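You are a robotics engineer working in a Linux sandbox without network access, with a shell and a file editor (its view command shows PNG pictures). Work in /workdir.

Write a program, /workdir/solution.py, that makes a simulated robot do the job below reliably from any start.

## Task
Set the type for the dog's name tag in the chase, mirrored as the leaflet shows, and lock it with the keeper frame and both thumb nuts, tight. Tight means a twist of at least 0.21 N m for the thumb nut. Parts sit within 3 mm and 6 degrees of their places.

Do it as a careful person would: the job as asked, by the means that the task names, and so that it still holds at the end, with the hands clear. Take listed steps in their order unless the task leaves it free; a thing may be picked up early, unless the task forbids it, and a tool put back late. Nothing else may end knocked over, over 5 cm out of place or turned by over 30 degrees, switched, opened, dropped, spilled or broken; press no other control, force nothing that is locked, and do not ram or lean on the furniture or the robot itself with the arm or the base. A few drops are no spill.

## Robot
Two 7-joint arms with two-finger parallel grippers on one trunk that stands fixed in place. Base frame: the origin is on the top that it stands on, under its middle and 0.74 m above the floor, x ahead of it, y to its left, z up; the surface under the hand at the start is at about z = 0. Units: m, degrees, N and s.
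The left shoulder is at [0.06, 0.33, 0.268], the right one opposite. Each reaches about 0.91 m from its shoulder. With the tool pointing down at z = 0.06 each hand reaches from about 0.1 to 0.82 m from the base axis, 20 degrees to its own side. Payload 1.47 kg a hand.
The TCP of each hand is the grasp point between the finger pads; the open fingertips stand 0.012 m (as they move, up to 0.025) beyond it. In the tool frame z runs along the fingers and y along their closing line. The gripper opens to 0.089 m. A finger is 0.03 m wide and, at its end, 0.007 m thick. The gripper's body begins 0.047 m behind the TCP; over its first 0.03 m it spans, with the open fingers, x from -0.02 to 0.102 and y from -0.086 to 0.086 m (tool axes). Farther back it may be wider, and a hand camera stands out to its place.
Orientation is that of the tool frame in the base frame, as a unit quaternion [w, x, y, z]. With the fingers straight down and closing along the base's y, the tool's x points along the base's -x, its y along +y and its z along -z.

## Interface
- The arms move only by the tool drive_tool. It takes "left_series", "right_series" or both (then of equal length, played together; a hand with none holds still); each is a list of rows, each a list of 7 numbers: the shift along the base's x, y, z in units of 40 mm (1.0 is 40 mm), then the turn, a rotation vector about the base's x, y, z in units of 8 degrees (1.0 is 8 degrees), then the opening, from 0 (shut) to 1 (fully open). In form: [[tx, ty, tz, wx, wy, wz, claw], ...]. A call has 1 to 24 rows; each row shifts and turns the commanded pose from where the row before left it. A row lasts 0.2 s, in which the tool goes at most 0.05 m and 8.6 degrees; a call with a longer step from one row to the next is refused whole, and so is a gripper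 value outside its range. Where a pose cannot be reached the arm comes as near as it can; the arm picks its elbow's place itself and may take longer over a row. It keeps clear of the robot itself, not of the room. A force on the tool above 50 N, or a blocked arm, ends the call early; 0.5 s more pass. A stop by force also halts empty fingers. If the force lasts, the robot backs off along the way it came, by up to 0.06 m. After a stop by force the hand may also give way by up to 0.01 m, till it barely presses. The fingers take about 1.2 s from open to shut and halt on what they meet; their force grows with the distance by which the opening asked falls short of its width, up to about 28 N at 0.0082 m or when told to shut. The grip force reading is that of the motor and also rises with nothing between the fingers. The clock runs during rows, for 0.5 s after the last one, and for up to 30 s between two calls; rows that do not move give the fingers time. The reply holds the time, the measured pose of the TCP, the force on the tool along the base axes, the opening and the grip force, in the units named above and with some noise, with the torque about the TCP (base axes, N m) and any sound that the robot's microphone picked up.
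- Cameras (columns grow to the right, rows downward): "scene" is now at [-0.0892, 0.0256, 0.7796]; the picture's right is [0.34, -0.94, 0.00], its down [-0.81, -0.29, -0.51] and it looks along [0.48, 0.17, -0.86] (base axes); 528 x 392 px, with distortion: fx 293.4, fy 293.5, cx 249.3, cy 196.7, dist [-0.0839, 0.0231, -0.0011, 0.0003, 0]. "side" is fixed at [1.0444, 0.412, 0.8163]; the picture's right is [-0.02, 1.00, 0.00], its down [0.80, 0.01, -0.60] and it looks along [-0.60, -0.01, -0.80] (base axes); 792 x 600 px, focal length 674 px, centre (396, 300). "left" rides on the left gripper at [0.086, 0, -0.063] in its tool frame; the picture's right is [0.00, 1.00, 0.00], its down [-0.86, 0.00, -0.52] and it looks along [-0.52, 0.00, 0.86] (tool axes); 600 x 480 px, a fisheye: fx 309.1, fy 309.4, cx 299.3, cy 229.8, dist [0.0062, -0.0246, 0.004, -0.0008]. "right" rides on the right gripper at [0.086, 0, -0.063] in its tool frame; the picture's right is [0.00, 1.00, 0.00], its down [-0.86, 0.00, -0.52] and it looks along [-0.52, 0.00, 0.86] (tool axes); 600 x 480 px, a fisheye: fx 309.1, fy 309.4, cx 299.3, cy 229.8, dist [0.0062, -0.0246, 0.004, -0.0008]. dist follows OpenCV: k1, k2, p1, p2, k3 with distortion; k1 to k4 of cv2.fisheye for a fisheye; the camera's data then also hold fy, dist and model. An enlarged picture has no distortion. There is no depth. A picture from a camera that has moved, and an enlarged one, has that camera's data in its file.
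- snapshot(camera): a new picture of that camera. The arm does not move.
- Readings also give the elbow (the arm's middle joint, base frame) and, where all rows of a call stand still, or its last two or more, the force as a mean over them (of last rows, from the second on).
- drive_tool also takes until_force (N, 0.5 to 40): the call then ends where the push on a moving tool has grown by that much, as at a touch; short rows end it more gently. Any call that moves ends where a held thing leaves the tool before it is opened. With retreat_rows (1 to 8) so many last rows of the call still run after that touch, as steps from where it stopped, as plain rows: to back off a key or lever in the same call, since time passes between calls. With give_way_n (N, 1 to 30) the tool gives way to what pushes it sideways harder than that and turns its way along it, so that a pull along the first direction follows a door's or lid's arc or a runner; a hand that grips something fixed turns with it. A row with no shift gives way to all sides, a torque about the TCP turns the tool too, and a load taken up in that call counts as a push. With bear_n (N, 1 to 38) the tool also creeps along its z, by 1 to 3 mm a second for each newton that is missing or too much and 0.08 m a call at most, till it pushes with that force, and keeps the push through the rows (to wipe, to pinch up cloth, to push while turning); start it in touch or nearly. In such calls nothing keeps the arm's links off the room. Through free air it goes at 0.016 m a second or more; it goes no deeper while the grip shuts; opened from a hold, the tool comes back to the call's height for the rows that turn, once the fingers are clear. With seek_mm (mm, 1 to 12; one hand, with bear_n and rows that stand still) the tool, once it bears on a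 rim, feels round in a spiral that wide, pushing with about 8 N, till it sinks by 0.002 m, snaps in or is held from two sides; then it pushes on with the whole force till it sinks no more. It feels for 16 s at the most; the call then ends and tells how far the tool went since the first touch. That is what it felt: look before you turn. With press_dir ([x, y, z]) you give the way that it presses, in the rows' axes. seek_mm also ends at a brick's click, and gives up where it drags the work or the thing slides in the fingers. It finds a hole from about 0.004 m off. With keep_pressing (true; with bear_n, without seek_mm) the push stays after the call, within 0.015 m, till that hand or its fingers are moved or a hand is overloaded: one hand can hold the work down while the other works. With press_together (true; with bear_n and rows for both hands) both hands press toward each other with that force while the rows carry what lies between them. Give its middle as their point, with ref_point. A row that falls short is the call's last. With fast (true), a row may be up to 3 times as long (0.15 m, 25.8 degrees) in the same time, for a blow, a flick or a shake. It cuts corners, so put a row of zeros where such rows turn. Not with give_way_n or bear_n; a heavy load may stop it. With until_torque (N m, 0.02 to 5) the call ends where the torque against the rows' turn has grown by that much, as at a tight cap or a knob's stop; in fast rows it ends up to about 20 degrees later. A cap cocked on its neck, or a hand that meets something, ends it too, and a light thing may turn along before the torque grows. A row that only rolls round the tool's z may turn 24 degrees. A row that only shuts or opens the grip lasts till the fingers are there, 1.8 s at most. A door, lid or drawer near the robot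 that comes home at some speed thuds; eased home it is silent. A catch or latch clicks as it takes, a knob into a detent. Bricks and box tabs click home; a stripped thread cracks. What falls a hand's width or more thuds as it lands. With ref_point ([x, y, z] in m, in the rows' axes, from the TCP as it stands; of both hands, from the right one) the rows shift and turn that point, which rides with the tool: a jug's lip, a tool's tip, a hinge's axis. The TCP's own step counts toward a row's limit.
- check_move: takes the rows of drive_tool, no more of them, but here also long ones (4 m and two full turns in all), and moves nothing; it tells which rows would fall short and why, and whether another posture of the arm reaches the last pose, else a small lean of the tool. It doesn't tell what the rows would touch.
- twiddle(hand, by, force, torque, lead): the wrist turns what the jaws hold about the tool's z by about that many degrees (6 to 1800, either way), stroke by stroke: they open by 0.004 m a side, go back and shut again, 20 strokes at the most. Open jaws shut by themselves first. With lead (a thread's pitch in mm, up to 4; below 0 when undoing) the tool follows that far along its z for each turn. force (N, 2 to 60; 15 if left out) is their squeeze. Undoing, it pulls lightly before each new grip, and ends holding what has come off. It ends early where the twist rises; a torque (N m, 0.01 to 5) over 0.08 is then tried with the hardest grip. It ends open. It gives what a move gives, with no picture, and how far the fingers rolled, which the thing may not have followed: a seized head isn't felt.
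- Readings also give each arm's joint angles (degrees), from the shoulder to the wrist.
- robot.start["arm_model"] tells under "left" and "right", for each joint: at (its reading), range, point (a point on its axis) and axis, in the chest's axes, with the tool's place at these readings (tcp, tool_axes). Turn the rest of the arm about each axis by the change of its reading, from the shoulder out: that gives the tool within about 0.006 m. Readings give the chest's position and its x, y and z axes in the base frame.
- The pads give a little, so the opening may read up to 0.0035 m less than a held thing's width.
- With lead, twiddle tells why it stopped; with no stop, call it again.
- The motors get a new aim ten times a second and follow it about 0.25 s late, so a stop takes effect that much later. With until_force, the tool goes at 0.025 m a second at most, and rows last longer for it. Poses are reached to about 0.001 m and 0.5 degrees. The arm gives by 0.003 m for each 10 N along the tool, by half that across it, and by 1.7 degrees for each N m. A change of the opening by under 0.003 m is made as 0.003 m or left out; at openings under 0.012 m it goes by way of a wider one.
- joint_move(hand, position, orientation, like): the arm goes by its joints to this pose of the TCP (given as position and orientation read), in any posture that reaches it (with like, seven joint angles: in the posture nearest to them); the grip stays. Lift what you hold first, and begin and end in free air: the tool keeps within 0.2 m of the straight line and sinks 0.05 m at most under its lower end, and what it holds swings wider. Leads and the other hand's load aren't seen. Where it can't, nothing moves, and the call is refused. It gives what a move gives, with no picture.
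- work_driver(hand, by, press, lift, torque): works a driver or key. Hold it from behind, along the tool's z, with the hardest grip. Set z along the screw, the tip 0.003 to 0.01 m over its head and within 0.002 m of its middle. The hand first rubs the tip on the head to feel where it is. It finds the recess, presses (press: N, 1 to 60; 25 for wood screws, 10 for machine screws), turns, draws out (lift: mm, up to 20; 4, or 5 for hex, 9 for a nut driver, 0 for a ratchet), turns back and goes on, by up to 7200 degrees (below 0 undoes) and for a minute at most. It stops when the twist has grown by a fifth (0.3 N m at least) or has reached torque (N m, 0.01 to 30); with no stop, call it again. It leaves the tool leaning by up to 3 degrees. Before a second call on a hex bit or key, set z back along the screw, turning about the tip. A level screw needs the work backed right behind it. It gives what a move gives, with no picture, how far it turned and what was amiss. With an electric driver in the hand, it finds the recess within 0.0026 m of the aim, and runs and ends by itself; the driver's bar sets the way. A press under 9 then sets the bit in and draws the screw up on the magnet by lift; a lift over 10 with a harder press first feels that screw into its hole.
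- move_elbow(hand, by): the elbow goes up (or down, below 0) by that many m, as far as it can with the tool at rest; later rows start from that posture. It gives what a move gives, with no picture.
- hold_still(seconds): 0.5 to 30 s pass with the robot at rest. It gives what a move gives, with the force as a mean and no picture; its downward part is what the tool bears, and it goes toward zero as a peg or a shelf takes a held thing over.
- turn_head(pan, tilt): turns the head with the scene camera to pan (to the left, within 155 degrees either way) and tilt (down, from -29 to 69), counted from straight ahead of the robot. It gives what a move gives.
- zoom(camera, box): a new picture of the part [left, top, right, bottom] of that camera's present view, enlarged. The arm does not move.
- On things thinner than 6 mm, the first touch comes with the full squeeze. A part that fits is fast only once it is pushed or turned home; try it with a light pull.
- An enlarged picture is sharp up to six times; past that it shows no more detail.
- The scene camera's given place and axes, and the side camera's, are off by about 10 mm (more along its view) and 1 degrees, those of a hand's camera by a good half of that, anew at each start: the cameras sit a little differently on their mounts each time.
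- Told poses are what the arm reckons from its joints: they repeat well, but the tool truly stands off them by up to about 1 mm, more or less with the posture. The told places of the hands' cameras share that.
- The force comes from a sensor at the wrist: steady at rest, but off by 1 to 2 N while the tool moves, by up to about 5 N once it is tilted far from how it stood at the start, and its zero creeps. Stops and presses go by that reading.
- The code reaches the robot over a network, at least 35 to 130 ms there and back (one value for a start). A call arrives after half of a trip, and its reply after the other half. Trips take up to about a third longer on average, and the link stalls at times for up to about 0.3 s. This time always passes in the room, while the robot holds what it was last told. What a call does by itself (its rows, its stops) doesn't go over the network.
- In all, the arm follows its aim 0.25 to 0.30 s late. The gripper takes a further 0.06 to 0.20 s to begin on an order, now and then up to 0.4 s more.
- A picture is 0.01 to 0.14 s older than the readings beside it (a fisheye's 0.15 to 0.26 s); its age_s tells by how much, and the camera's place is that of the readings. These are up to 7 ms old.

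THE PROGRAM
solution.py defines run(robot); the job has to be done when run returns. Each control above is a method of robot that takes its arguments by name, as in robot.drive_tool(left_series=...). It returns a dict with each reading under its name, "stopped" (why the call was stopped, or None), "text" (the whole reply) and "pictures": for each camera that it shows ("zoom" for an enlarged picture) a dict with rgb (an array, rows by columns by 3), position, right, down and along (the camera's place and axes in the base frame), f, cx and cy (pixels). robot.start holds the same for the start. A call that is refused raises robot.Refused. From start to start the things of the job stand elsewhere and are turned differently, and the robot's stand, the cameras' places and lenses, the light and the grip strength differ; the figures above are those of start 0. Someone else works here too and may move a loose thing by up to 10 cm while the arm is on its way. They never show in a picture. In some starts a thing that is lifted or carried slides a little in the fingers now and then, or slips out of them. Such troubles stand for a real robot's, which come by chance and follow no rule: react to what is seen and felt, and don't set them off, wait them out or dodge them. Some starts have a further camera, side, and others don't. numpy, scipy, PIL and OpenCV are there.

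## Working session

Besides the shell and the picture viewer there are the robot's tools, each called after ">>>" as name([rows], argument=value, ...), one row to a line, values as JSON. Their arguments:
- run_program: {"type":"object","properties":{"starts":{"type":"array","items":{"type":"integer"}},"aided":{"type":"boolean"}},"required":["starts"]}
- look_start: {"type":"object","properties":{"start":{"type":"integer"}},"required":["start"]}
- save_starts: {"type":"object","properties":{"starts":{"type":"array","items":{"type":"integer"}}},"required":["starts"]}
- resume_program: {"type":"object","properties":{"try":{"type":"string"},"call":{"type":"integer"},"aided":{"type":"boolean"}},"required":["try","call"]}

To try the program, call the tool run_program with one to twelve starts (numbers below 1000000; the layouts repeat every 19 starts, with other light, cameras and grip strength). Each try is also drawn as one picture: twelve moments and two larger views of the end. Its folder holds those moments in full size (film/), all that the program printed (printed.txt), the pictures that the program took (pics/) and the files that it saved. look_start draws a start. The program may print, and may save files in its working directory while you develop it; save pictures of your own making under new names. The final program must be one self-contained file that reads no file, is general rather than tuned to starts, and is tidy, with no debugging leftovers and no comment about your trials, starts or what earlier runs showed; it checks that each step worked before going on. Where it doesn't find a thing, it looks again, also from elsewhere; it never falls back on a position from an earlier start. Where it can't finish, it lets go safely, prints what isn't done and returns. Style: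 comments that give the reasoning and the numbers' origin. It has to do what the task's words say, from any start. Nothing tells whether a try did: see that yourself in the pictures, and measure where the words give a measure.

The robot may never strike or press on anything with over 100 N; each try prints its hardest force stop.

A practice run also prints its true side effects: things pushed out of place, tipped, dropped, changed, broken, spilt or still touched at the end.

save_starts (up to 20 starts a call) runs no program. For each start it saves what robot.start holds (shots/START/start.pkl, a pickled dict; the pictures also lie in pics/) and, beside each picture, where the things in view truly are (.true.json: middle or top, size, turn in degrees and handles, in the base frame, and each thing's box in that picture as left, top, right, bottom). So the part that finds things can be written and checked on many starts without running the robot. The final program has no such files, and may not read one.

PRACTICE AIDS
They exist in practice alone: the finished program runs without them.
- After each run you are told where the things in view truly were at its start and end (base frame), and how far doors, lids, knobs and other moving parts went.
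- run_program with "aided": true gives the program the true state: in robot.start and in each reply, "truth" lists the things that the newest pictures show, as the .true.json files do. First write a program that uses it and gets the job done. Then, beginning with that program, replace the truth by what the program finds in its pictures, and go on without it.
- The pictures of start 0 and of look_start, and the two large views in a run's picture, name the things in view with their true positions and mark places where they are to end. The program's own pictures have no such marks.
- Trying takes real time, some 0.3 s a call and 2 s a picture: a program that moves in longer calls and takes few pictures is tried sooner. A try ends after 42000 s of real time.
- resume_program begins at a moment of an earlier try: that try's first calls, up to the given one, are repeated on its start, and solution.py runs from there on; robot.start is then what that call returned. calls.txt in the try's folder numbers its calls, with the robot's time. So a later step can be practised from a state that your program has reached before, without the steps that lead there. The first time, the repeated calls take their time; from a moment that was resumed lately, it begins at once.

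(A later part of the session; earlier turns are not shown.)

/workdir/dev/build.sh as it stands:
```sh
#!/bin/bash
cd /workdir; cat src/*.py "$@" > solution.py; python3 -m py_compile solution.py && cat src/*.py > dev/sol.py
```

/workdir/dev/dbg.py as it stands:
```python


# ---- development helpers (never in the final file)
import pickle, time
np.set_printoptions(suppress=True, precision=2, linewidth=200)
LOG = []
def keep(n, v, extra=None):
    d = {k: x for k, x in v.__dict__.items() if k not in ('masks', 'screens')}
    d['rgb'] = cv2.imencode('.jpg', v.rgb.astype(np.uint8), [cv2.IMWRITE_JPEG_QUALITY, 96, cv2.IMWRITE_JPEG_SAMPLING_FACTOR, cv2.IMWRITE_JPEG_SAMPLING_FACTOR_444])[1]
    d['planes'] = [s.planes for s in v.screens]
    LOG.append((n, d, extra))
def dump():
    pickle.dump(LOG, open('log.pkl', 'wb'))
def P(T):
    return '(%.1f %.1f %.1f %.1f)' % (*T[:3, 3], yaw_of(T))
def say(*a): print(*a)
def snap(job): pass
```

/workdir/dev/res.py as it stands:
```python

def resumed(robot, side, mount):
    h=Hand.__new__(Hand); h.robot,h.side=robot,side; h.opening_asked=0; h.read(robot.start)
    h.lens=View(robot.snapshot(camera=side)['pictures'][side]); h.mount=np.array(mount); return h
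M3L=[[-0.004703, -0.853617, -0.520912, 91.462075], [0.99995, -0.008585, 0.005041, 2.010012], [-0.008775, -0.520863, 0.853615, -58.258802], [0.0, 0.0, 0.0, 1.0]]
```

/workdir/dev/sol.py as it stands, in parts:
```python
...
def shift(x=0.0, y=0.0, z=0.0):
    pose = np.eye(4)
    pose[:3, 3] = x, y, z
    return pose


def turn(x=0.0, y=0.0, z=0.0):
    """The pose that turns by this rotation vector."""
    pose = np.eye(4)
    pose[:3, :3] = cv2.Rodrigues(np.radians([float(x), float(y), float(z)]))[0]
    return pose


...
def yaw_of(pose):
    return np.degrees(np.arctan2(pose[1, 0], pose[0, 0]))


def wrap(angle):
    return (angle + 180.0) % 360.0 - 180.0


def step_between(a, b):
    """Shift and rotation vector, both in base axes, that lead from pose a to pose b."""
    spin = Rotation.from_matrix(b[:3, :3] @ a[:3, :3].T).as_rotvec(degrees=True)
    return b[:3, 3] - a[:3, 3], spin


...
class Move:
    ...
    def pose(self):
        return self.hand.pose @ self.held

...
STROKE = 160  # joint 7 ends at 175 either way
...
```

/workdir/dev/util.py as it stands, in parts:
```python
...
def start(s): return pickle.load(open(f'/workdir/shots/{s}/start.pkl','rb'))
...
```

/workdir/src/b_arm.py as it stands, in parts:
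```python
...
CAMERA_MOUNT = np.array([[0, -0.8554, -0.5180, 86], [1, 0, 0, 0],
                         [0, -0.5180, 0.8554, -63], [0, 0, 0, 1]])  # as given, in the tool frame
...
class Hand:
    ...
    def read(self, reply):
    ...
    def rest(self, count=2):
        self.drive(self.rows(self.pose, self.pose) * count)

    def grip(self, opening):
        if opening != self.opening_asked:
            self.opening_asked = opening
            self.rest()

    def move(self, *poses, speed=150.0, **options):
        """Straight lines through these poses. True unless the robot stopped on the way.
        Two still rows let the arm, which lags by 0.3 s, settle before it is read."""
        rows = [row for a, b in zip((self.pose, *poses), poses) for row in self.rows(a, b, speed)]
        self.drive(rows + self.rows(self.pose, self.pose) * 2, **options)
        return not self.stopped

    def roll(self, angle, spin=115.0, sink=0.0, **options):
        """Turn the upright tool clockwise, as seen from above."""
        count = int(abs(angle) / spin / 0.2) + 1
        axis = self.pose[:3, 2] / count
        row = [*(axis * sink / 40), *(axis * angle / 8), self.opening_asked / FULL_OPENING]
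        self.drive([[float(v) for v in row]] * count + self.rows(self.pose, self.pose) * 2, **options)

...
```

```bash
cd /workdir; for s in 30 33; do echo == $s; grep -n -A70 -m1 ' nut [lr]' runs/022_start$s/say.txt | cut -c1-150 | head -75; done; echo; cut -c1-600 runs/022_start29/say.txt | head -8
```

```text
== 30
76:[353 378s L99] nut right (0, 0.0, 0.0) 9 True
77-[355 383s L100]   at grasp (398.9 -158.0 0.0 -40.0) (398.5 -157.9 -0.5 -40.0) 1.0
78-[358 386s L101]   gripped 27.7 (-0.4 0.1 0.4 0.1) 1.0
79-[364 392s L103]   stud (250.1 -133.8 21.1 -44.9) 0.94
80-[366 394s L104]   stud (249.9 -134.0 21.1 -44.9) 0.92
81-[366 394s L104]   stud (249.5 -133.4 20.1 -44.9) 0.94
82-[370 398s L106]   in True (0.1 -0.0 0.1 0.3) [0.1 0.2 0.7]
83-[374 406s L107]   stroke (-0.2 -0.0 15.0 -117.7) 0.96 0 -131.1
84-[380 418s L108]   stroke (-0.3 -0.1 14.5 -117.7) 0.99 0 -133.2
85-[386 432s L109]   stroke (-0.4 -0.0 13.3 -120.9) 0.97 0 -134.8
86-[392 444s L110]   stroke (-0.0 -0.0 12.4 -123.1) 0.97 0 -134.2
87-[398 457s L111]   stroke (-0.1 -0.0 11.6 -124.7) 1.0 0 -135.2
88-[404 470s L112]   stroke (-0.1 -0.1 11.0 -126.7) 0.97 0 -135.5
89-[410 482s L113]   stroke (-0.2 -0.2 9.9 -129.8) 0.97 0 -133.6
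90-[417 501s L114]   stroke (-0.1 -0.1 9.1 -129.6) 0.97 0 -134.0
91-[421 507s L114]     tw [ 0.13 -0.1  -0.07] [-0.1   0.28  0.95]
92-[422 508s L114]     tw [ 0.12 -0.01  0.09] [-0.3  -0.08  0.53]
93-[423 509s L114]     tw [ 0.06 -0.09  0.1 ] [-0.42  0.24  0.49]
94-[424 511s L114]     tw [-0.02  0.02  0.22] [-0.11  0.01  0.39]
95-[425 512s L114]     tw [ 0.05 -0.01  0.23] [-0.14 -0.06  0.38]
96-[426 513s L114]     tw [ 0.03 -0.1   0.29] [-0.33  0.31  0.39]
97-[427 514s L114]     tw [ 0.01 -0.09  0.23] [-0.19  0.37  0.68]
98-[428 516s L114]     tw [-0.04  0.    0.12] [-0.11  0.34  0.72]
99-[429 517s L114]     tw [ 0.   -0.07  0.11] [0.2  1.26 0.42]
100-[430 518s L114]     tw [-0.03  0.    0.09] [-0.06  0.13  0.47]
101-[431 520s L114]     tw [ 0.06 -0.12  0.01] [-0.11  0.2   0.47]
102-[432 521s L114]     tw [-0.02  0.    0.08] [-0.08  0.59  0.51]
103-[433 522s L114]     tw [-0.03 -0.05  0.24] [ 0.53 -0.48  0.88]
104-[434 523s L114]     tw [ 0.02 -0.06  0.26] [0.04 0.4  0.62]
105-[437 527s L115]   stroke (-0.1 0.0 9.4 -110.9) 0.93 0.26 -151.0
106-[440 531s L115]     tw [0.06 0.02 0.08] [ 0.05 -0.03  0.69]
107-[441 532s L115]     tw [-0.18 -0.15 -0.08] [-0.24 -0.09  0.6 ]
108-[442 534s L115]     tw [ 0.02 -0.01  0.27] [-0.19 -0.33  0.71]
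109-[443 535s L115]     tw [-0.1  -0.07  0.22] [-0.22 -0.31  0.55]
110-[444 536s L115]     tw [ 0.06 -0.01  0.16] [ 0.11 -0.34  0.58]
111-[445 537s L115]     tw [0.07 0.   0.04] [-0.01  0.02  0.6 ]
112-[446 538s L115]     tw [-0.01 -0.06  0.02] [-0.16 -0.13  0.44]
113-[447 540s L115]     tw [-0.05 -0.09  0.05] [-0.15 -0.11  0.58]
114-[448 541s L115]     tw [0.   0.01 0.05] [-0.18  0.21  0.71]
115-[449 542s L115]     tw [0.03 0.   0.12] [-0.6  -0.06  0.71]
116-[450 544s L115]     tw [-0.03 -0.02  0.26] [ 0.11 -0.39  0.64]
117-[451 545s L115]     tw [-0.07  0.01  0.2 ] [-0.44 -0.29  0.62]
118-[452 546s L115]     tw [ 0.05 -0.04  0.17] [-0.57 -0.06  0.57]
119-[453 548s L115]     tw [ 0.09 -0.03  0.15] [-0.2   0.09  0.69]
120-[456 550s L116]   stroke (-0.5 -0.2 9.3 -107.0) 0.96 0.15 -155.0
121-[459 555s L116]     tw [-0.01  0.01  0.14] [ 0.26 -0.44  0.53]
122-[460 556s L116]     tw [-0.06 -0.08  0.05] [ 0.21 -0.18  0.52]
123-[461 557s L116]     tw [0.05 0.01 0.02] [-0.31 -0.17  0.5 ]
124-[462 558s L116]     tw [ 0.01 -0.03  0.24] [0.07 0.02 0.52]
125-[463 560s L116]     tw [-0.03 -0.07  0.29] [-0.31 -0.15  0.54]
126-[464 561s L116]     tw [ 0.02 -0.05  0.23] [-0.37  0.28  0.52]
127-[465 562s L116]     tw [-0.03 -0.06  0.14] [-0.29  0.16  0.71]
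128-[466 564s L116]     tw [ 0.08 -0.04  0.12] [-0.46 -0.28  0.9 ]
129-[467 565s L116]     tw [0.07 0.   0.08] [-0.19  0.03  0.52]
130-[468 566s L116]     tw [0.01 0.03 0.08] [-0.19  0.05  0.31]
131-[469 567s L116]     tw [-0.03 -0.04  0.12] [-0.58  0.14  0.74]
132-[470 569s L116]     tw [ 0.05 -0.08  0.25] [ 0.29 -0.55  0.9 ]
133-[471 570s L116]     tw [ 0.03 -0.09  0.23] [-0.74 -0.02  0.78]
134-[472 571s L116]     tw [ 0.16 -0.16  0.15] [-0.21 -0.17  0.68]
135-[475 574s L117]   stroke (-0.4 -0.0 9.1 -106.8) 0.93 0.15 -155.1
136-[478 578s L117]     tw [-0.08 -0.05  0.11] [-0.49  0.42  0.74]
137-[479 580s L117]     tw [-0.08 -0.09 -0.08] [ 0.17 -0.11  0.63]
138-[480 581s L117]     tw [-0.05 -0.02  0.04] [-0.18  0.22  0.23]
139-[481 582s L117]     tw [-0.04 -0.08  0.14] [-0.05 -0.37  0.52]
140-[482 584s L117]     tw [ 0.02 -0.1   0.21] [ 0.44 -0.33  0.8 ]
141-[483 585s L117]     tw [ 0.   -0.1   0.15] [-0.18  0.18  0.61]
142-[484 586s L117]     tw [ 0.07 -0.1   0.11] [-0.35 -0.02  0.59]
143-[485 587s L117]     tw [-0.02 -0.09  0.12] [-0.39 -0.24  0.55]
144-[486 589s L117]     tw [ 0.03 -0.11  0.12] [-0.38  0.07  0.48]
145-[487 590s L117]     tw [ 0.03 -0.03 -0.05] [-0.39  0.24  0.59]
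146-[488 591s L117]     tw [-0.09 -0.13 -0.08] [-0.62  0.09  0.8 ]
== 33
75:[361 407s L102] nut right (0, 0.0, 0.0) 9 True
76-[363 412s L103]   at grasp (545.5 21.4 0.0 0.0) (545.1 21.4 -0.6 0.0) 1.0
77-[366 415s L104]   gripped 27.599999999999998 (0.1 -0.0 -0.7 -0.3) 1.0
78-[372 422s L106]   stud (520.8 -67.6 20.8 -0.0) 0.94
79-[374 424s L107]   stud (520.5 -67.8 20.8 -0.0) 0.88
80-[374 424s L107]   stud (520.2 -67.7 20.0 -0.0) 0.95
81-[378 428s L109]   in True (0.1 -0.2 0.1 0.0) [0.  0.1 0.3]
82-[382 436s L110]   stroke (0.3 -0.2 14.7 179.7) 0.99 0 -135.5
83-[388 449s L111]   stroke (0.4 -0.1 13.8 -178.3) 0.99 0 -136.0
84-[394 463s L112]   stroke (0.2 -0.4 13.1 -178.2) 0.99 0 -135.8
85-[400 474s L113]   stroke (0.2 -0.2 12.4 -177.4) 0.96 0 -135.8
86-[406 487s L114]   stroke (0.2 -0.2 11.6 -177.0) 0.97 0 -135.5
87-[412 500s L115]   stroke (0.1 -0.1 10.5 -177.4) 0.99 0 -135.3
88-[418 514s L116]   stroke (0.2 -0.2 9.9 -176.2) 1.0 0 -135.8
89-[423 527s L116]     tw [0.01 0.04 0.19] [-0.12 -0.09  0.15]
90-[424 528s L116]     tw [-0.04 -0.14  0.2 ] [0.25 0.19 0.11]
91-[425 530s L116]     tw [-0.03 -0.11  0.33] [-0.07  0.38  0.  ]
92-[426 531s L116]     tw [0.01 0.07 0.32] [ 0.04 -0.08  0.13]
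93-[427 532s L116]     tw [-0.01 -0.11  0.2 ] [ 0.62  0.62 -0.08]
94-[428 533s L116]     tw [-0.06 -0.17  0.1 ] [-0.49 -0.08  0.35]
95-[429 534s L116]     tw [0.04 0.07 0.11] [ 0.54  0.34 -0.02]
96-[430 536s L116]     tw [0.06 0.09 0.03] [0.04 0.07 0.05]
97-[431 537s L116]     tw [0.02 0.09 0.02] [-0.35  0.16  0.1 ]
98-[432 538s L116]     tw [-0.06 -0.03  0.12] [0.79 0.24 0.03]
99-[433 540s L116]     tw [0.03 0.04 0.22] [0.07 0.36 0.12]
100-[434 541s L116]     tw [-0.13 -0.1   0.16] [0.26 0.01 0.1 ]
101-[435 542s L116]     tw [-0.08 -0.03  0.08] [ 0.58  0.02 -0.3 ]
102-[436 543s L116]     tw [-0.13 -0.12  0.07] [-0.24  0.18  0.03]
103-[439 549s L117]   stroke (0.4 -0.1 9.3 -178.6) 0.94 0.07 -133.8
104-[443 554s L117]     tw [0.04 0.02 0.27] [ 0.19 -0.4   0.17]
105-[444 555s L117]     tw [-0.15  0.03  0.12] [-0.04 -0.52  0.11]
106-[445 556s L117]     tw [ 0.14 -0.06  0.17] [-0.04  0.18  0.26]
107-[446 557s L117]     tw [ 0.14 -0.06  0.1 ] [-0.14 -0.39  0.08]
108-[447 558s L117]     tw [-0.01 -0.03  0.12] [0.07 0.16 0.1 ]
109-[448 560s L117]     tw [0.01 0.   0.03] [ 0.18  0.12 -0.08]
110-[449 561s L117]     tw [-0.05  0.01  0.18] [-0.1  -0.15  0.24]
111-[450 562s L117]     tw [-0.01 -0.04  0.24] [0.23 0.2  0.32]
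112-[451 564s L117]     tw [ 0.05 -0.08  0.3 ] [ 0.18 -0.01  0.36]
113-[452 565s L117]     tw [ 0.11 -0.18  0.2 ] [-0.19 -0.03  0.28]
114-[453 567s L117]     tw [ 0.03 -0.07  0.15] [ 0.56  1.09 -0.15]
115-[454 568s L117]     tw [-0.07  0.05  0.1 ] [ 0.27  0.37 -0.33]
116-[455 569s L117]     tw [ 0.05 -0.04  0.08] [ 0.48  1.18 -0.61]
117-[456 570s L117]     tw [ 0.06 -0.12  0.02] [ 0.23  0.5  -0.26]
118-[459 574s L118]   stroke (0.4 -0.1 9.3 -157.1) 0.97 0.02 -152.7
119-[463 579s L118]     tw [-0.09 -0.08  0.14] [ 0.47 -0.63  0.17]
120-[464 580s L118]     tw [ 0.07 -0.03  0.02] [ 0.18 -0.48  0.04]
121-[465 582s L118]     tw [-0.11 -0.08 -0.01] [-0.02  0.04  0.06]
122-[466 583s L118]     tw [0.13 0.03 0.05] [ 0.15 -0.49 -0.03]
123-[467 584s L118]     tw [ 0.   -0.05  0.14] [ 0.02 -0.23  0.27]
124-[468 585s L118]     tw [-0.19  0.01  0.22] [ 0.04 -0.03  0.18]
125-[469 587s L118]     tw [-0.17  0.    0.2 ] [ 0.12 -0.9   0.07]
126-[470 588s L118]     tw [ 0.   -0.04  0.28] [-0.21 -0.27  0.23]
127-[471 589s L118]     tw [-0.04  0.    0.21] [ 0.04 -0.18  0.1 ]
128-[472 590s L118]     tw [ 0.06 -0.03  0.15] [-0.07 -0.63  0.06]
129-[473 592s L118]     tw [ 0.07 -0.01  0.1 ] [0.22 0.07 0.17]
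130-[474 594s L118]     tw [-0.11  0.04 -0.08] [-0.48  0.61  0.11]
131-[475 595s L118]     tw [ 0.09 -0.07  0.14] [0.72 0.   0.01]
132-[476 596s L118]     tw [-0.1   0.13  0.29] [-0.63  0.13  0.08]
133-[479 600s L119]   stroke (0.3 -0.0 9.3 -155.3) 0.97 0.29 -154.1
134-[482 604s L119]     tw [ 0.05 -0.03  0.27] [ 0.04 -0.18  0.22]
135-[483 605s L119]     tw [0.02 0.   0.19] [0.15 0.13 0.05]
136-[484 606s L119]     tw [0.06 0.   0.06] [-0.08 -0.11  0.02]
137-[485 607s L119]     tw [ 0.04 -0.06 -0.1 ] [-0.12  0.15  0.07]
138-[486 610s L119]     tw [ 0.05  0.05 -0.02] [-0.97 -0.11  0.13]
139-[487 611s L119]     tw [0.07 0.03 0.1 ] [-1.36  0.04  0.1 ]
140-[488 612s L119]     tw [ 0.09 -0.11  0.29] [ 0.43  0.3  -0.19]
141-[489 613s L119]     tw [ 0.09 -0.06  0.23] [ 0.17 -0.68 -0.03]
142-[490 614s L119]     tw [ 0.05 -0.07  0.22] [ 0.19  0.08 -0.03]
143-[491 616s L119]     tw [-0.08 -0.01  0.09] [0.09 0.09 0.15]
144-[492 617s L119]     tw [-0.23  0.04  0.05] [-0.39 -2.    0.12]
145-[493 618s L119]     tw [-0.1  -0.01  0.09] [-0.33 -2.62  0.26]

[33 34s L1] chase (319.9 -203.3 21.4 -45.0) (489.7 -10.4 0.0 -49.0) [array([-2.91, -5.72, -1.74]), array([-2.14,  1.88, -0.33])]
[116 70s L1] (493.7 -4.4 0.0 -47.0) [('keeper', '(550.8 -360.5 12.0 147.4)', 1.0), ('paw', '(277.1 -54.7 0.0 120.0)', 0.98), ('nut', '(372.0 -132.0 0.0 0.0)', 0.97), ('A', '(387.1 -76.7 0.0 162.0)', 0.97), ('bone', '(112.0 42.6 0.0 -126.0)', 0.97), ('nut', '(450.0 -136.7 0.0 0.0)', 0.97), ('P', '(517.4 -206.2 0.0 -36.0)', 0.97), ('L', '(336.1 51.4 0.0 132.0)', 0.96), ('T', '(170.5 82.6 0.0 -42.0)', 0.95), ('E', '(164.3 24.7 0.0 180.0)', 0.94), ('M', '(77.4 134.8 0.0 -36.0)', 0.93)]
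[121 90s L2]   TROUBLE the bone is not where it was seen
[130 105s L3]   TROUBLE the bone is not where it was seen
[139 118s L4]   TROUBLE the bone is not where it was seen
[148 131s L5]   TROUBLE the bone is not where it was seen
[157 146s L6]   TROUBLE the bone is not where it was seen
[166 160s L7]   TROUBLE the bone is not where it was seen
```

View /workdir/runs/022_start28/film.png

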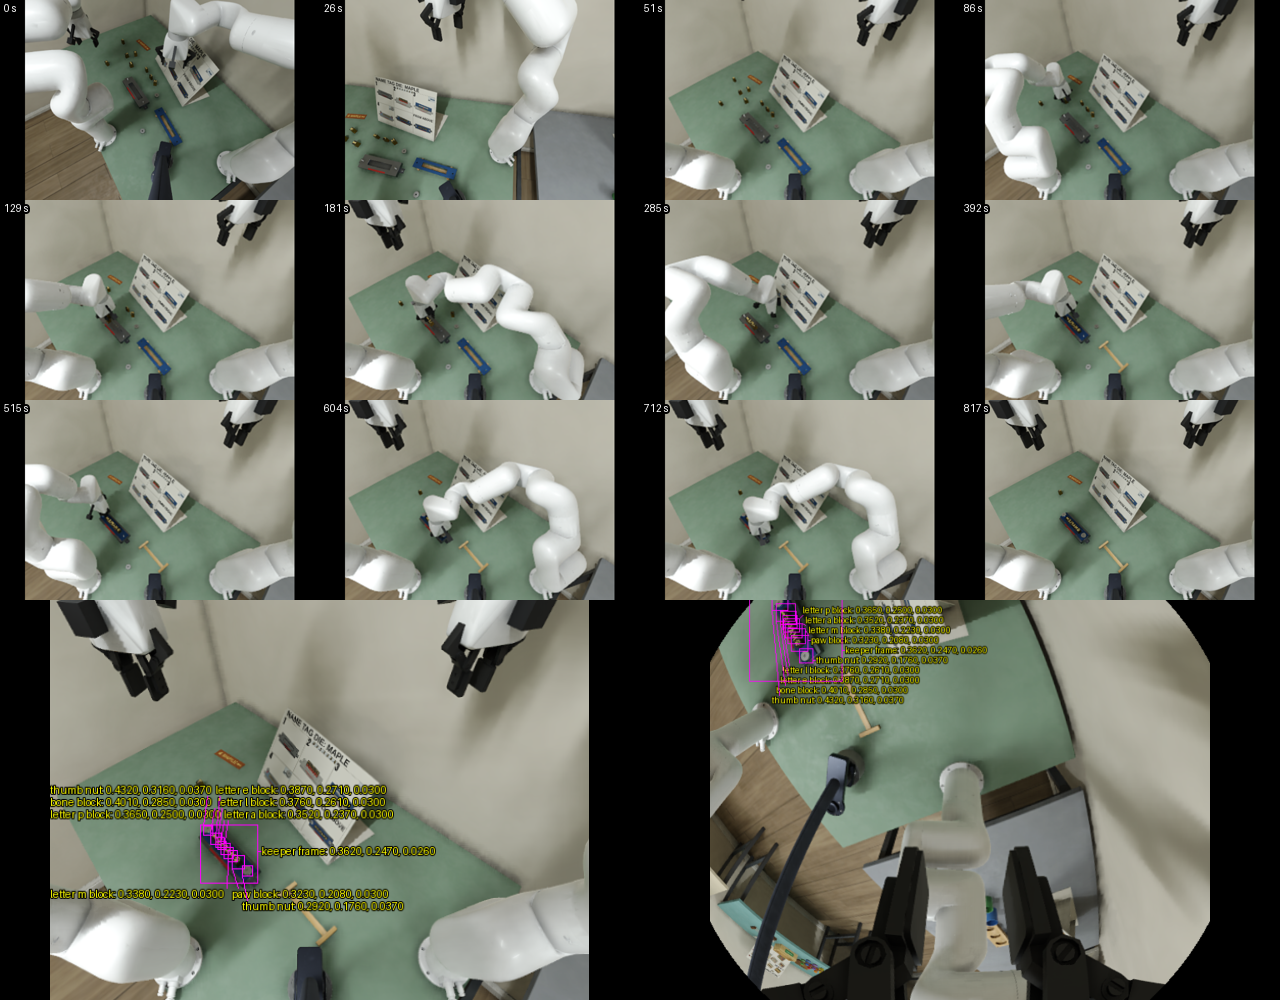

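```bash
cd /workdir; sed -n 408,422p runs/022_start30/calls.txt | cut -c1-260; for s in 28 31 32; do echo == $s; grep -B8 -E 'stroke .* 0\.[3-9][0-9]* -?[0-9.]+$' runs/022_start$s/say.txt | cut -c1-100|tail -22; done
cat > dev/r6.py <<'E'
def run(robot):
    h=resumed(robot,'right',CAMERA_MOUNT); h.kinematics=type('K',(),{'roll_sense':1})
    def nut():
        r=robot.snapshot(camera='right'); t=r['truth']; t=t['things'] if isinstance(t,dict) else t
        t=min([x for x in t if 'nut' in x['name']],key=lambda x:np.hypot(x['centre'][0]*1000-h.pose[0,3],x['centre'][1]*1000-h.pose[1,3]))
        return t['yaw'],t['centre'][2]
    def tq(n=4):
        out=[]
        for _ in range(n): h.rest(1); out.append(h.torque[2])
        return np.array(out)
    print(robot.start['text'][-600:])
    print('open',h.opening,h.wound,yaw_of(h.pose),nut())
    h.opening_asked=33
    T=[]
    for _ in range(12): h.rest(1); T.append(h.torque)
    print('rest',np.mean(T,0),np.std(T,0),h.wound)
    T=[]
    for _ in range(6): r=h.read(robot.hold_still(seconds=2)); T.append(h.torque)
    print('hold',np.mean(T,0),np.std(T,0),r['text'])
    h.grip(0); print('grip',h.opening,tq(),nut())
    h.roll(STROKE-h.wound,40,0.8,until_torque=0.1,give_way_n=2); print('seat',h.stopped,h.wound,h.torque,tq(),nut())
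    for lim in (0.15,0.2,0.25,0.3,0.35,0.4,0.5):
        h.grip(33); h.roll(-20); z=tq(3); h.grip(0); y0=yaw_of(h.pose); a=nut(); g=tq(2)
        h.roll(35,10,until_torque=lim); t0=h.torque[2]
        print(lim,bool(h.stopped),'zero',z,'gripped',g,'%.1f'%h.opening,'turned %.1f'%wrap(y0-yaw_of(h.pose)),t0,tq(3),a,nut())
E
dev/build.sh dev/dbg.py dev/res.py dev/r6.py
```

```text
408 478.4 s drive_tool
409 482.0 s drive_tool
410 482.1 s zoom
411 483.4 s drive_tool
412 484.9 s drive_tool
413 491.2 s drive_tool
414 495.7 s drive_tool
415 497.0 s drive_tool
416 500.6 s drive_tool
417 500.8 s zoom
418 502.1 s drive_tool
419 503.8 s drive_tool
420 505.5 s drive_tool
421 506.8 s drive_tool
422 508.1 s drive_tool
== 28
[462 551s L120]     tw [ 0.08 -0.12  0.31] [-0.89 -0.33 -0.62]
[463 552s L120]     tw [-0.05  0.    0.21] [-0.84 -0.38 -0.75]
[464 553s L120]     tw [ 0.08 -0.14  0.22] [-0.88 -0.12 -0.83]
[465 554s L120]     tw [ 0.07 -0.08  0.17] [-0.79 -0.28 -0.67]
[466 556s L120]     tw [ 0.05 -0.1   0.13] [-0.79 -0.19 -0.79]
[467 557s L120]     tw [ 0.11 -0.15 -0.01] [-0.86 -0.14 -0.55]
[468 558s L120]     tw [ 0.05 -0.13  0.23] [-0.87  0.14 -0.6 ]
[469 559s L120]     tw [-0.03 -0.09  0.38] [-1.19  0.28 -0.52]
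[471 561s L121]   stroke (-0.2 0.3 8.4 -104.7) 0.96 0.38 -121.6
--
[618 793s L141]     tw [0.28 0.01 0.22] [ 0.15 -0.85  1.47]
[619 794s L141]     tw [-0.05 -0.03  0.1 ] [ 0.14 -0.88  1.56]
[620 796s L141]     tw [0.2  0.01 0.11] [ 0.04 -0.99  1.52]
[621 797s L141]     tw [0.15 0.04 0.09] [-0.22 -0.8   1.43]
[622 798s L141]     tw [ 0.06  0.02 -0.05] [ 0.15 -0.58  1.51]
[625 801s L142]   stroke (-0.1 0.3 8.2 21.2) 0.99 -0.05 -153.8
[629 806s L142]     tw [0.23 0.05 0.18] [ 0.82 -0.58  1.39]
[630 807s L142]     tw [0.19 0.05 0.36] [ 0.85 -0.78  1.45]
[632 809s L143]   stroke (-0.1 0.4 8.5 10.9) 1.0 0.36 -144.5
== 31
[449 548s L122]     tw [ 0.05 -0.11  0.13] [-0.27  0.45 -0.37]
[452 551s L123]   stroke (0.4 0.4 9.4 -110.4) 0.94 0.13 -151.7
[455 556s L123]     tw [ 0.04 -0.06  0.09] [-0.04 -0.27 -0.01]
[456 557s L123]     tw [-0.16 -0.11  0.05] [-0.07 -0.19 -0.17]
[457 558s L123]     tw [0.09 0.05 0.08] [-0.13 -0.1  -0.29]
[458 559s L123]     tw [-0.05 -0.04 -0.16] [-0.01 -0.1  -0.24]
[459 560s L123]     tw [0.07 0.03 0.26] [-0.04 -0.51 -0.18]
[460 562s L123]     tw [-0.15  0.04  0.36] [ 0.05 -0.16  0.22]
[462 563s L124]   stroke (0.6 0.2 9.3 -134.1) 0.99 0.36 -129.7
--
[607 781s L144]     tw [ 0.02 -0.02  0.33] [-0.12 -0.79 -0.24]
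[608 783s L144]     tw [-0.18  0.07  0.18] [ 0.01 -0.18 -0.13]
[609 784s L144]     tw [-0.03  0.03  0.17] [-0.11 -0.39 -0.74]
[610 785s L144]     tw [ 0.06 -0.01  0.04] [ 0.05 -0.39 -0.3 ]
[611 786s L144]     tw [-0.1   0.02  0.03] [-0.11 -0.33 -0.18]
[612 788s L144]     tw [ 0.13 -0.01  0.02] [-0.2  -0.44 -0.23]
[613 789s L144]     tw [ 0.08 -0.03  0.24] [-0.37 -0.49 -0.44]
[614 790s L144]     tw [ 0.11 -0.12  0.36] [-0.33 -0.2  -0.35]
[616 791s L145]   stroke (0.7 0.1 9.3 -177.2) 0.93 0.36 -127.2
== 32
[429 538s L116]     tw [-0.04  0.06  0.38] [0.14 0.11 0.63]
[431 540s L117]   stroke (-1.0 0.0 7.7 -171.2) 0.97 0.38 -95.8
--
[505 677s L133]     tw [ 0.1  -0.08  0.27] [-0.17 -0.34  0.54]
[506 678s L133]     tw [ 0.09 -0.01  0.26] [-0.14 -0.36  0.5 ]
[507 679s L133]     tw [-0.12  0.07  0.1 ] [-0.14 -0.22  0.57]
[508 681s L133]     tw [-0.04  0.04  0.1 ] [-0.2  -0.21  0.5 ]
[509 682s L133]     tw [0.04 0.01 0.11] [-0.18 -0.04  0.44]
[510 683s L133]     tw [ 0.09 -0.01 -0.02] [-0.01  0.27  0.48]
[511 684s L133]     tw [0.01 0.   0.14] [-0.39 -0.14  0.55]
[512 686s L133]     tw [0.04 0.02 0.33] [-0.54  0.47  0.72]
[515 690s L134]   stroke (0.2 -0.4 9.6 -145.9) 0.93 0.33 -158.4
--
[567 756s L136]     tw [ 0.05 -0.18  0.28] [-0.29  0.31  0.34]
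[568 757s L136]     tw [0.02 0.06 0.19] [-0.11 -0.08  0.26]
[569 759s L136]     tw [ 0.   -0.02  0.17] [0.12 0.26 0.31]
[572 762s L137]   stroke (0.2 -0.2 9.5 -144.7) 0.96 0.17 -159.4
[575 766s L137]     tw [ 0.14 -0.02  0.06] [-0.15  0.38  0.3 ]
[576 767s L137]     tw [-0.02 -0.02 -0.02] [-0.27  0.24  0.3 ]
[577 769s L137]     tw [ 0.01 -0.02  0.21] [-0.24 -0.12  0.12]
[578 770s L137]     tw [ 0.05 -0.02  0.38] [-0.21 -0.34  0.09]
[580 771s L138]   stroke (0.4 -0.1 9.4 -160.5) 0.93 0.38 -143.9
```

>>> resume_program(try="022_start30", call=418, aided=true)

```text
start 30: the program ran to its end; ended at 647 s after 130 calls; force stops 0; side effects: die nut is still touched; picture: runs/023_start30/film.png
truly, at the start (base frame, m): paw block middle [0.23, 0.081, 0.018], turned -102.0 degrees; letter m block middle [0.204, -0.036, 0.018], turned -130.0 degrees; letter a block middle [0.173, 0.14, 0.018], turned -110.0 degrees; letter p block middle [0.339, -0.043, 0.018], turned -152.0 degrees; letter l block middle [0.111, 0.028, 0.018], turned 174.0 degrees; letter e block middle [0.115, -0.11, 0.018], turned 55.0 degrees; bone block middle [0.258, -0.023, 0.018], turned -66.0 degrees; keeper frame middle [0.608, -0.329, 0.016], turned -42.0 degrees; thumb nut middle [0.555, -0.439, 0.007], turned 5.0 degrees; thumb nut middle [0.398, -0.158, 0.007], turned -80.0 degrees; leaflet middle [0.508, 0.028, 0.133], turned -40.0 degrees; frame rest middle [0.608, -0.329, 0.006], turned -42.0 degrees; letter t block middle [0.17, 0.081, 0.018], turned -43.0 degrees; leather name tag middle [0.249, 0.235, 0.002], turned -39.0 degrees
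truly, at the end (base frame, m): paw block middle [0.359, -0.243, 0.03], turned -45.0 degrees; letter m block middle [0.343, -0.227, 0.03], turned -45.0 degrees; letter a block middle [0.329, -0.213, 0.03], turned -45.0 degrees; letter p block middle [0.316, -0.2, 0.03], turned -45.0 degrees; letter l block middle [0.305, -0.189, 0.03], turned -45.0 degrees; letter e block middle [0.295, -0.179, 0.03], turned -45.0 degrees; bone block middle [0.281, -0.164, 0.03], turned -45.0 degrees; keeper frame middle [0.32, -0.203, 0.026], turned 135.0 degrees; thumb nut middle [0.555, -0.439, 0.007], turned 5.0 degrees; thumb nut middle [0.249, -0.133, 0.037], turned -92.0 degrees; letter t block middle [0.17, 0.081, 0.018], turned -43.0 degrees; leaflet middle [0.508, 0.028, 0.133], turned -40.0 degrees; leather name tag middle [0.249, 0.235, 0.002], turned -39.0 degrees; frame rest middle [0.608, -0.329, 0.006], turned -42.0 degrees
0.01, 0.19]
right_torque: [0.03, -0.05, -0.01]
right_grip_width: 0.0331
right_grip_force: 0.0
right_joint angles: [56.3, -18.7, -12.0, 168.0, -7.6, 30.7, -134.0]
right_elbow: [0.0439, -0.3741, 0.5622]
right joints allow a turn about the tool's z of: [350.0, -80.0]
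chest position: [0.0, 0.0, 0.268]
chest axes: [[1.0, 0.0, 0.0], [0.0, 1.0, 0.0], [0.0, 0.0, 1.0]]
head pan, tilt: [-0.1, 50.0]
open 33.099999999999994 -134.0 -174.61289198609816 (-52.0, 0.037)
rest [ 0.02 -0.06 -0.01] [0.02 0.01 0.  ] -134.0
hold [ 0.01 -0.07 -0.01] [0.01 0.01 0.  ] time_s: 528.5
left_position: [0.3138, 0.2381, 0.5999]
left_orientation: [0.0, 0.985, -0.175, 0.002]
left_ft_force: [-0.2, -0.6, -0.7]
left_mean force: [-0.14, -0.48, -0.68]
left_torque: [0.1, -0.03, -0.01]
left_grip_width: 0.0324
left_grip_force: 0.1
left_joint angles: [19.4, -13.5, 0.4, 63.1, 0.1, 130.2, -0.4]
left_elbow: [0.0431, 0.3349, 0.5649]
right_position: [0.2492, -0.1336, 0.0593]
right_orientation: [-0.001, -0.047, 0.999, -0.001]
right_ft_force: [-0.4, 0.0, 0.0]
right_mean force: [-0.37, 0.02, 0.17]
right_torque: [0.01, -0.07, -0.01]
right_grip_width: 0.0331
right_grip_force: 0.0
right_joint angles: [56.3, -18.7, -12.0, 168.0, -7.6, 30.7, -134.0]
right_elbow: [0.0439, -0.3741, 0.5622]
chest position: [0.0, 0.0, 0.268]
chest axes: [[1.0, 0.0, 0.0], [0.0, 1.0, 0.0], [0.0, 0.0, 1.0]]
head pan, tilt: [-0.1, 50.0]
grip 28.1 [ 0.    0.01  0.   -0.01] (-52.0, 0.037)
seat stopped in row 6 (right hand): the torque grew by the amount asked; the commanded pose is now the measured one -104.0 [ 0.02  0.01 -0.04] [ 0.   -0.04 -0.01 -0.04] (-76.0, 0.037)
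0.15 True zero [-0.01 -0.01 -0.01] gripped [0. 0.] 27.7 turned 7.5 -0.12 [-0.07 -0.05 -0.05] (-76.0, 0.037) (-84.0, 0.037)
0.2 True zero [-0.01 -0.02 -0.01] gripped [0.07 0.07] 27.3 turned 14.7 -0.19 [-0.06 -0.1   0.03] (-84.0, 0.037) (-85.0, 0.037)
0.25 True zero [-0.01 -0.01 -0.01] gripped [ 0.11 -0.06] 27.3 turned 24.9 -0.17 [-0.13 -0.02 -0.15] (-85.0, 0.037) (-88.0, 0.037)
0.3 True zero [-0.02 -0.02 -0.01] gripped [-0.1  0.1] 27.3 turned 22.4 -0.18 [-0.1  -0.08 -0.04] (-88.0, 0.037) (-89.0, 0.037)
0.35 False zero [-0.01 -0.02 -0.01] gripped [0.03 0.03] 28.1 turned 34.6 0.1 [0.11 0.11 0.05] (-89.0, 0.037) (-92.0, 0.037)
0.4 False zero [-0.01 -0.01 -0.01] gripped [-0.1   0.01] 27.3 turned 34.7 0.05 [ 0.02  0.   -0.04] (-91.0, 0.037) (-92.0, 0.037)
0.5 False zero [-0.02 -0.01 -0.01] gripped [ 0.02 -0.05] 28.1 turned 34.5 0.16 [0.11 0.07 0.07] (-92.0, 0.037) (-92.0, 0.037)
```

```bash
cd /workdir
cat > dev/r6.py <<'E'
def run(robot):
    h=resumed(robot,'right',CAMERA_MOUNT); h.kinematics=type('K',(),{'roll_sense':1})
    def nut():
        r=robot.snapshot(camera='right'); t=r['truth']; t=t['things'] if isinstance(t,dict) else t
        t=min([x for x in t if 'nut' in x['name']],key=lambda x:np.hypot(x['centre'][0]*1000-h.pose[0,3],x['centre'][1]*1000-h.pose[1,3]))
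        return t['yaw']
    def tq(n=4):
        out=[]
        for _ in range(n): h.rest(1); out.append(h.torque[2])
        return np.array(out)
    h.opening_asked=33; h.grip(0); y0=yaw_of(h.pose); h.roll(10,40)
    for i in range(14):
        h.roll(2); t=tq(4); print('%.1f'%wrap(y0-yaw_of(h.pose)),nut(),'%.1f'%h.opening,t,'%.2f'%t.mean())
    for spin in (10,40,115):
        h.grip(33); h.roll(-100-h.wound); h.grip(0); h.roll(90,spin); print('spin',spin,nut(),h.stopped)
    h.grip(33); h.roll(-100-h.wound); h.move(shift(z=-3)@h.pose); h.grip(0); h.roll(90,40); print('deep',nut(),h.stopped)
    for i in range(9):
        h.roll(4); t=tq(3); print('%.1f'%h.opening,t,'%.2f'%t.mean())
    for tor in (0.25,0.3,0.4):
        r=h.read(robot.twiddle(hand='right',by=90,force=60,torque=tor,lead=1)); print('twiddle',tor,nut(),r['stopped'],{k:v for k,v in r.items() if not k.startswith(('left','right','chest','head','text','truth','pictures','stopped'))})
E
dev/build.sh dev/dbg.py dev/res.py dev/r6.py
```

```text
(no output)
```

>>> resume_program(try="022_start30", call=418, aided=true)

```text
start 30: the program ran to its end; ended at 687 s after 151 calls; force stops 0; side effects: none; picture: runs/024_start30/film.png
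truly, at the start (base frame, m): paw block middle [0.23, 0.081, 0.018], turned -102.0 degrees; letter m block middle [0.204, -0.036, 0.018], turned -130.0 degrees; letter a block middle [0.173, 0.14, 0.018], turned -110.0 degrees; letter p block middle [0.339, -0.043, 0.018], turned -152.0 degrees; letter l block middle [0.111, 0.028, 0.018], turned 174.0 degrees; letter e block middle [0.115, -0.11, 0.018], turned 55.0 degrees; bone block middle [0.258, -0.023, 0.018], turned -66.0 degrees; keeper frame middle [0.608, -0.329, 0.016], turned -42.0 degrees; thumb nut middle [0.555, -0.439, 0.007], turned 5.0 degrees; thumb nut middle [0.398, -0.158, 0.007], turned -80.0 degrees; leaflet middle [0.508, 0.028, 0.133], turned -40.0 degrees; frame rest middle [0.608, -0.329, 0.006], turned -42.0 degrees; letter t block middle [0.17, 0.081, 0.018], turned -43.0 degrees; leather name tag middle [0.249, 0.235, 0.002], turned -39.0 degrees
truly, at the end (base frame, m): paw block middle [0.359, -0.243, 0.03], turned -45.0 degrees; letter m block middle [0.343, -0.227, 0.03], turned -45.0 degrees; letter a block middle [0.329, -0.213, 0.03], turned -45.0 degrees; letter p block middle [0.316, -0.2, 0.03], turned -45.0 degrees; letter l block middle [0.306, -0.189, 0.03], turned -45.0 degrees; letter e block middle [0.295, -0.179, 0.03], turned -45.0 degrees; bone block middle [0.281, -0.164, 0.03], turned -45.0 degrees; keeper frame middle [0.32, -0.203, 0.026], turned 135.0 degrees; thumb nut middle [0.555, -0.439, 0.007], turned 5.0 degrees; thumb nut middle [0.249, -0.133, 0.037], turned -113.0 degrees; letter t block middle [0.17, 0.081, 0.018], turned -43.0 degrees; leaflet middle [0.508, 0.028, 0.133], turned -40.0 degrees; leather name tag middle [0.249, 0.235, 0.002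], turned -39.0 degrees; frame rest middle [0.608, -0.329, 0.006], turned -42.0 degrees
11.8 -63.0 28.1 [0.02 0.01 0.   0.01] 0.01
13.6 -65.0 28.1 [0.02 0.01 0.   0.  ] 0.01
15.8 -67.0 28.1 [0.02 0.01 0.01 0.01] 0.01
17.8 -69.0 28.1 [0.01 0.01 0.01 0.  ] 0.01
19.8 -71.0 28.1 [0.01 0.01 0.   0.  ] 0.01
21.8 -73.0 28.1 [0.01 0.02 0.01 0.01] 0.01
23.8 -75.0 28.1 [ 0.01 -0.01  0.    0.  ] 0.00
25.9 -77.0 28.1 [ 0.01  0.01  0.01 -0.01] 0.00
27.8 -79.0 28.1 [-0.03 -0.05 -0.01 -0.02] -0.03
29.8 -81.0 28.1 [-0.06 -0.04 -0.07  0.  ] -0.04
31.8 -83.0 28.1 [0.09 0.07 0.07 0.03] 0.07
33.8 -83.0 27.7 [ 0.07 -0.03 -0.03 -0.09] -0.02
35.8 -83.0 27.7 [ 0.03  0.   -0.04 -0.07] -0.02
37.9 -83.0 27.7 [ 0.04 -0.02 -0.01 -0.01] 0.00
spin 10 -91.0 None
spin 40 -91.0 None
spin 115 -92.0 None
deep -93.0 None
27.3 [ 0.01 -0.06  0.01] -0.01
26.9 [ 0.01 -0.02  0.18] 0.06
27.3 [0.29 0.   0.27] 0.19
27.7 [0.24 0.18 0.02] 0.15
27.7 [0.01 0.   0.01] 0.01
28.1 [ 0.03 -0.02  0.08] 0.03
28.1 [ 0.07 -0.03  0.11] 0.05
27.7 [ 0.02 -0.17 -0.08] -0.08
27.3 [-0.08 -0.06 -0.2 ] -0.11
twiddle 0.25 -97.0 the twist at the wrist rose to the torque asked for {'time_s': 663.0, 'fingers rolled': 1.0, 'strokes': 2}
twiddle 0.3 -102.0 the twist at the wrist rose to the torque asked for {'time_s': 677.0, 'fingers rolled': 1.0, 'strokes': 2}
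twiddle 0.4 -113.0 None {'time_s': 686.4, 'fingers rolled': 90.0, 'strokes': 2}
```

```bash
cd /workdir
cat > dev/r6.py <<'E'
def run(robot):
    h=resumed(robot,'right',CAMERA_MOUNT); h.kinematics=type('K',(),{'roll_sense':1})
    def nut():
        r=robot.snapshot(camera='right'); t=r['truth']; t=t['things'] if isinstance(t,dict) else t
        t=min([x for x in t if 'nut' in x['name']],key=lambda x:np.hypot(x['centre'][0]*1000-h.pose[0,3],x['centre'][1]*1000-h.pose[1,3]))
        return t['yaw']
    def tq(n=4):
        out=[]
        for _ in range(n): h.rest(1); out.append(h.torque[2])
        return np.array(out)
    h.opening_asked=33
    for o in (25,23,21,19,0):
        h.grip(33); h.grip(o); r=h.read(robot.hold_still(seconds=1)); print('open',o,h.opening,r['right_grip_force'],tq(5))
    h.grip(33); h.grip(22); y0=yaw_of(h.pose); h.roll(20,40)
    for i in range(12):
        h.roll(3); t=tq(3); print('%.1f'%wrap(y0-yaw_of(h.pose)),nut(),'%.1f'%h.opening,t,'%.2f'%t.mean())
    for o in (22,20):
        h.grip(33); h.roll(-100-h.wound); h.grip(o); h.roll(90,40); print('grip',o,nut(),h.stopped)
    h.grip(33); h.roll(-100-h.wound)
    for by,tor in ((40,0.3),(40,0.3),(40,.35)):
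        a=h.pose; w=h.wound
        r=h.read(robot.twiddle(hand='right',by=by,force=60,torque=tor)); print('twiddle',tor,nut(),r['stopped'],r['fingers rolled'],r['strokes'],r['time_s'],np.r_[step_between(a,h.pose)],h.wound-w,h.opening,r['right_grip_force'],h.torque)
    print(r['text'][:300])
E
dev/build.sh dev/dbg.py dev/res.py dev/r6.py
```

```text
(no output)
```

>>> resume_program(try="022_start30", call=418, aided=true)

```text
start 30: the program ran to its end; ended at 664 s after 121 calls; force stops 0; side effects: none; picture: runs/025_start30/film.png
truly, at the start (base frame, m): paw block middle [0.23, 0.081, 0.018], turned -102.0 degrees; letter m block middle [0.204, -0.036, 0.018], turned -130.0 degrees; letter a block middle [0.173, 0.14, 0.018], turned -110.0 degrees; letter p block middle [0.339, -0.043, 0.018], turned -152.0 degrees; letter l block middle [0.111, 0.028, 0.018], turned 174.0 degrees; letter e block middle [0.115, -0.11, 0.018], turned 55.0 degrees; bone block middle [0.258, -0.023, 0.018], turned -66.0 degrees; keeper frame middle [0.608, -0.329, 0.016], turned -42.0 degrees; thumb nut middle [0.555, -0.439, 0.007], turned 5.0 degrees; thumb nut middle [0.398, -0.158, 0.007], turned -80.0 degrees; leaflet middle [0.508, 0.028, 0.133], turned -40.0 degrees; frame rest middle [0.608, -0.329, 0.006], turned -42.0 degrees; letter t block middle [0.17, 0.081, 0.018], turned -43.0 degrees; leather name tag middle [0.249, 0.235, 0.002], turned -39.0 degrees
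truly, at the end (base frame, m): paw block middle [0.36, -0.244, 0.03], turned -45.0 degrees; letter m block middle [0.344, -0.229, 0.03], turned -45.0 degrees; letter a block middle [0.331, -0.214, 0.03], turned -45.0 degrees; letter p block middle [0.318, -0.202, 0.03], turned -45.0 degrees; letter l block middle [0.307, -0.191, 0.03], turned -45.0 degrees; letter e block middle [0.297, -0.18, 0.03], turned -45.0 degrees; bone block middle [0.282, -0.166, 0.03], turned -45.0 degrees; keeper frame middle [0.32, -0.203, 0.026], turned 135.0 degrees; thumb nut middle [0.555, -0.439, 0.007], turned 5.0 degrees; thumb nut middle [0.249, -0.133, 0.037], turned -97.0 degrees; letter t block middle [0.17, 0.081, 0.018], turned -43.0 degrees; leaflet middle [0.508, 0.028, 0.133], turned -40.0 degrees; leather name tag middle [0.249, 0.235, 0.002], turned -39.0 degrees; frame rest middle [0.608, -0.329, 0.006], turned -42.0 degrees
open 25 28.1 6.1 [ 0.   -0.01  0.    0.    0.  ]
open 23 28.1 21.2 [-0.01  0.    0.   -0.01 -0.01]
open 21 28.1 20.9 [ 0.   -0.01 -0.01 -0.01 -0.02]
open 19 28.1 17.6 [-0.01 -0.01 -0.01 -0.01 -0.02]
open 0 28.1 21.6 [-0.01 -0.01 -0.01 -0.01 -0.01]
22.6 -74.0 28.1 [-0.02 -0.03 -0.03] -0.03
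25.8 -77.0 28.1 [ 0.02 -0.04  0.  ] -0.01
29.0 -80.0 28.1 [0.05 0.   0.03] 0.03
31.6 -83.0 28.1 [0.05 0.02 0.09] 0.05
34.6 -83.0 27.7 [ 0.    0.07 -0.02] 0.02
37.9 -83.0 27.7 [ 0.05 -0.07  0.  ] -0.01
40.6 -83.0 27.3 [-0.05 -0.1  -0.03] -0.06
43.7 -84.0 27.3 [0.05 0.11 0.1 ] 0.09
46.8 -86.0 27.3 [0.08 0.14 0.07] 0.10
49.4 -88.0 27.3 [0.13 0.08 0.16] 0.12
52.6 -90.0 27.3 [0.23 0.11 0.11] 0.15
55.3 -90.0 27.7 [0.16 0.12 0.06] 0.11
grip 22 -90.0 None
grip 20 -91.0 None
twiddle 0.3 -91.0 None 40.0 2 639.8 [ -0.1    0.1    0.6   -0.02   0.09 -47.73] 43.7 42.1 0.0 [ 0.   -0.04 -0.01]
twiddle 0.3 -91.0 None 40.0 1 647.1 [ -0.3    0.1    0.9    0.34  -0.3  -39.78] 36.5 41.7 0.1 [ 0.03 -0.09 -0.02]
twiddle 0.35 -97.0 None 40.0 2 663.4 [  0.3   -0.2    1.4   -0.23  -0.02 -14.29] 12.9 42.5 0.1 [ 0.01 -0.05  0.  ]
time_s: 663.4
left_position: [0.3137, 0.2381, 0.5999]
left_orientation: [0.0, 0.985, -0.175, 0.002]
left_ft_force: [0.1, -0.5, -0.7]
left_mean force: [0.08, -0.48, -0.8]
left_torque: [0.09, 0.0, 0.0]
left_grip_width: 0.0324
left_grip_force: 0.1
left_joint angles: [19.4, -13.5, 0.4, 63.1, 0.1, 130.2,
```

```bash
cd /workdir; cat > dev/r6.py <<'E'
def run(robot):
    h=resumed(robot,'right',CAMERA_MOUNT); h.kinematics=type('K',(),{'roll_sense':1})
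    def nut():
        r=robot.snapshot(camera='right'); t=r['truth']; t=t['things'] if isinstance(t,dict) else t
        t=min([x for x in t if 'nut' in x['name']],key=lambda x:np.hypot(x['centre'][0]*1000-h.pose[0,3],x['centre'][1]*1000-h.pose[1,3]))
        return t['yaw']
    h.opening_asked=33; h.roll(30); home=h.pose.copy()
    def go(depth,yaw=0):
        h.opening_asked=33; h.rest(); h.move(shift(z=-depth)@home@turn(z=yaw))
    def undo():
        for k in range(4):
            if nut()>-75: return
            go(3,40); h.read(robot.twiddle(hand='right',by=-40,force=60))
    for depth,shut,lead,force in ((0,0,1,15),(3,0,1,15),(0,0,1,60),(3,0,1,60),(3,1,1,60),(3,0,0,60),(0,1,0,60),(4,0,1,30)):
        undo(); go(depth); out=[nut()]
        for k in range(3):
            if shut: h.grip(0)
            a=h.pose; t=robot.snapshot(camera='right')['time_s']
            r=h.read(robot.twiddle(hand='right',by=45,force=force,torque=0.3,**({'lead':1} if lead else {})))
            out.append((nut(),'STOP' if r['stopped'] and 'asked' in r['stopped'] else r['stopped'],r['fingers rolled'],r['strokes'],round(r['time_s']-t),round(float(-step_between(a,h.pose)[1][2])),round(float(h.pose[2,3]-a[2,3]),1),round(h.opening)))
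            go(depth)
            if r['stopped']: break
        print((depth,shut,lead,force),*out)
E
dev/build.sh dev/dbg.py dev/res.py dev/r6.py
```

```text
(no output)
```

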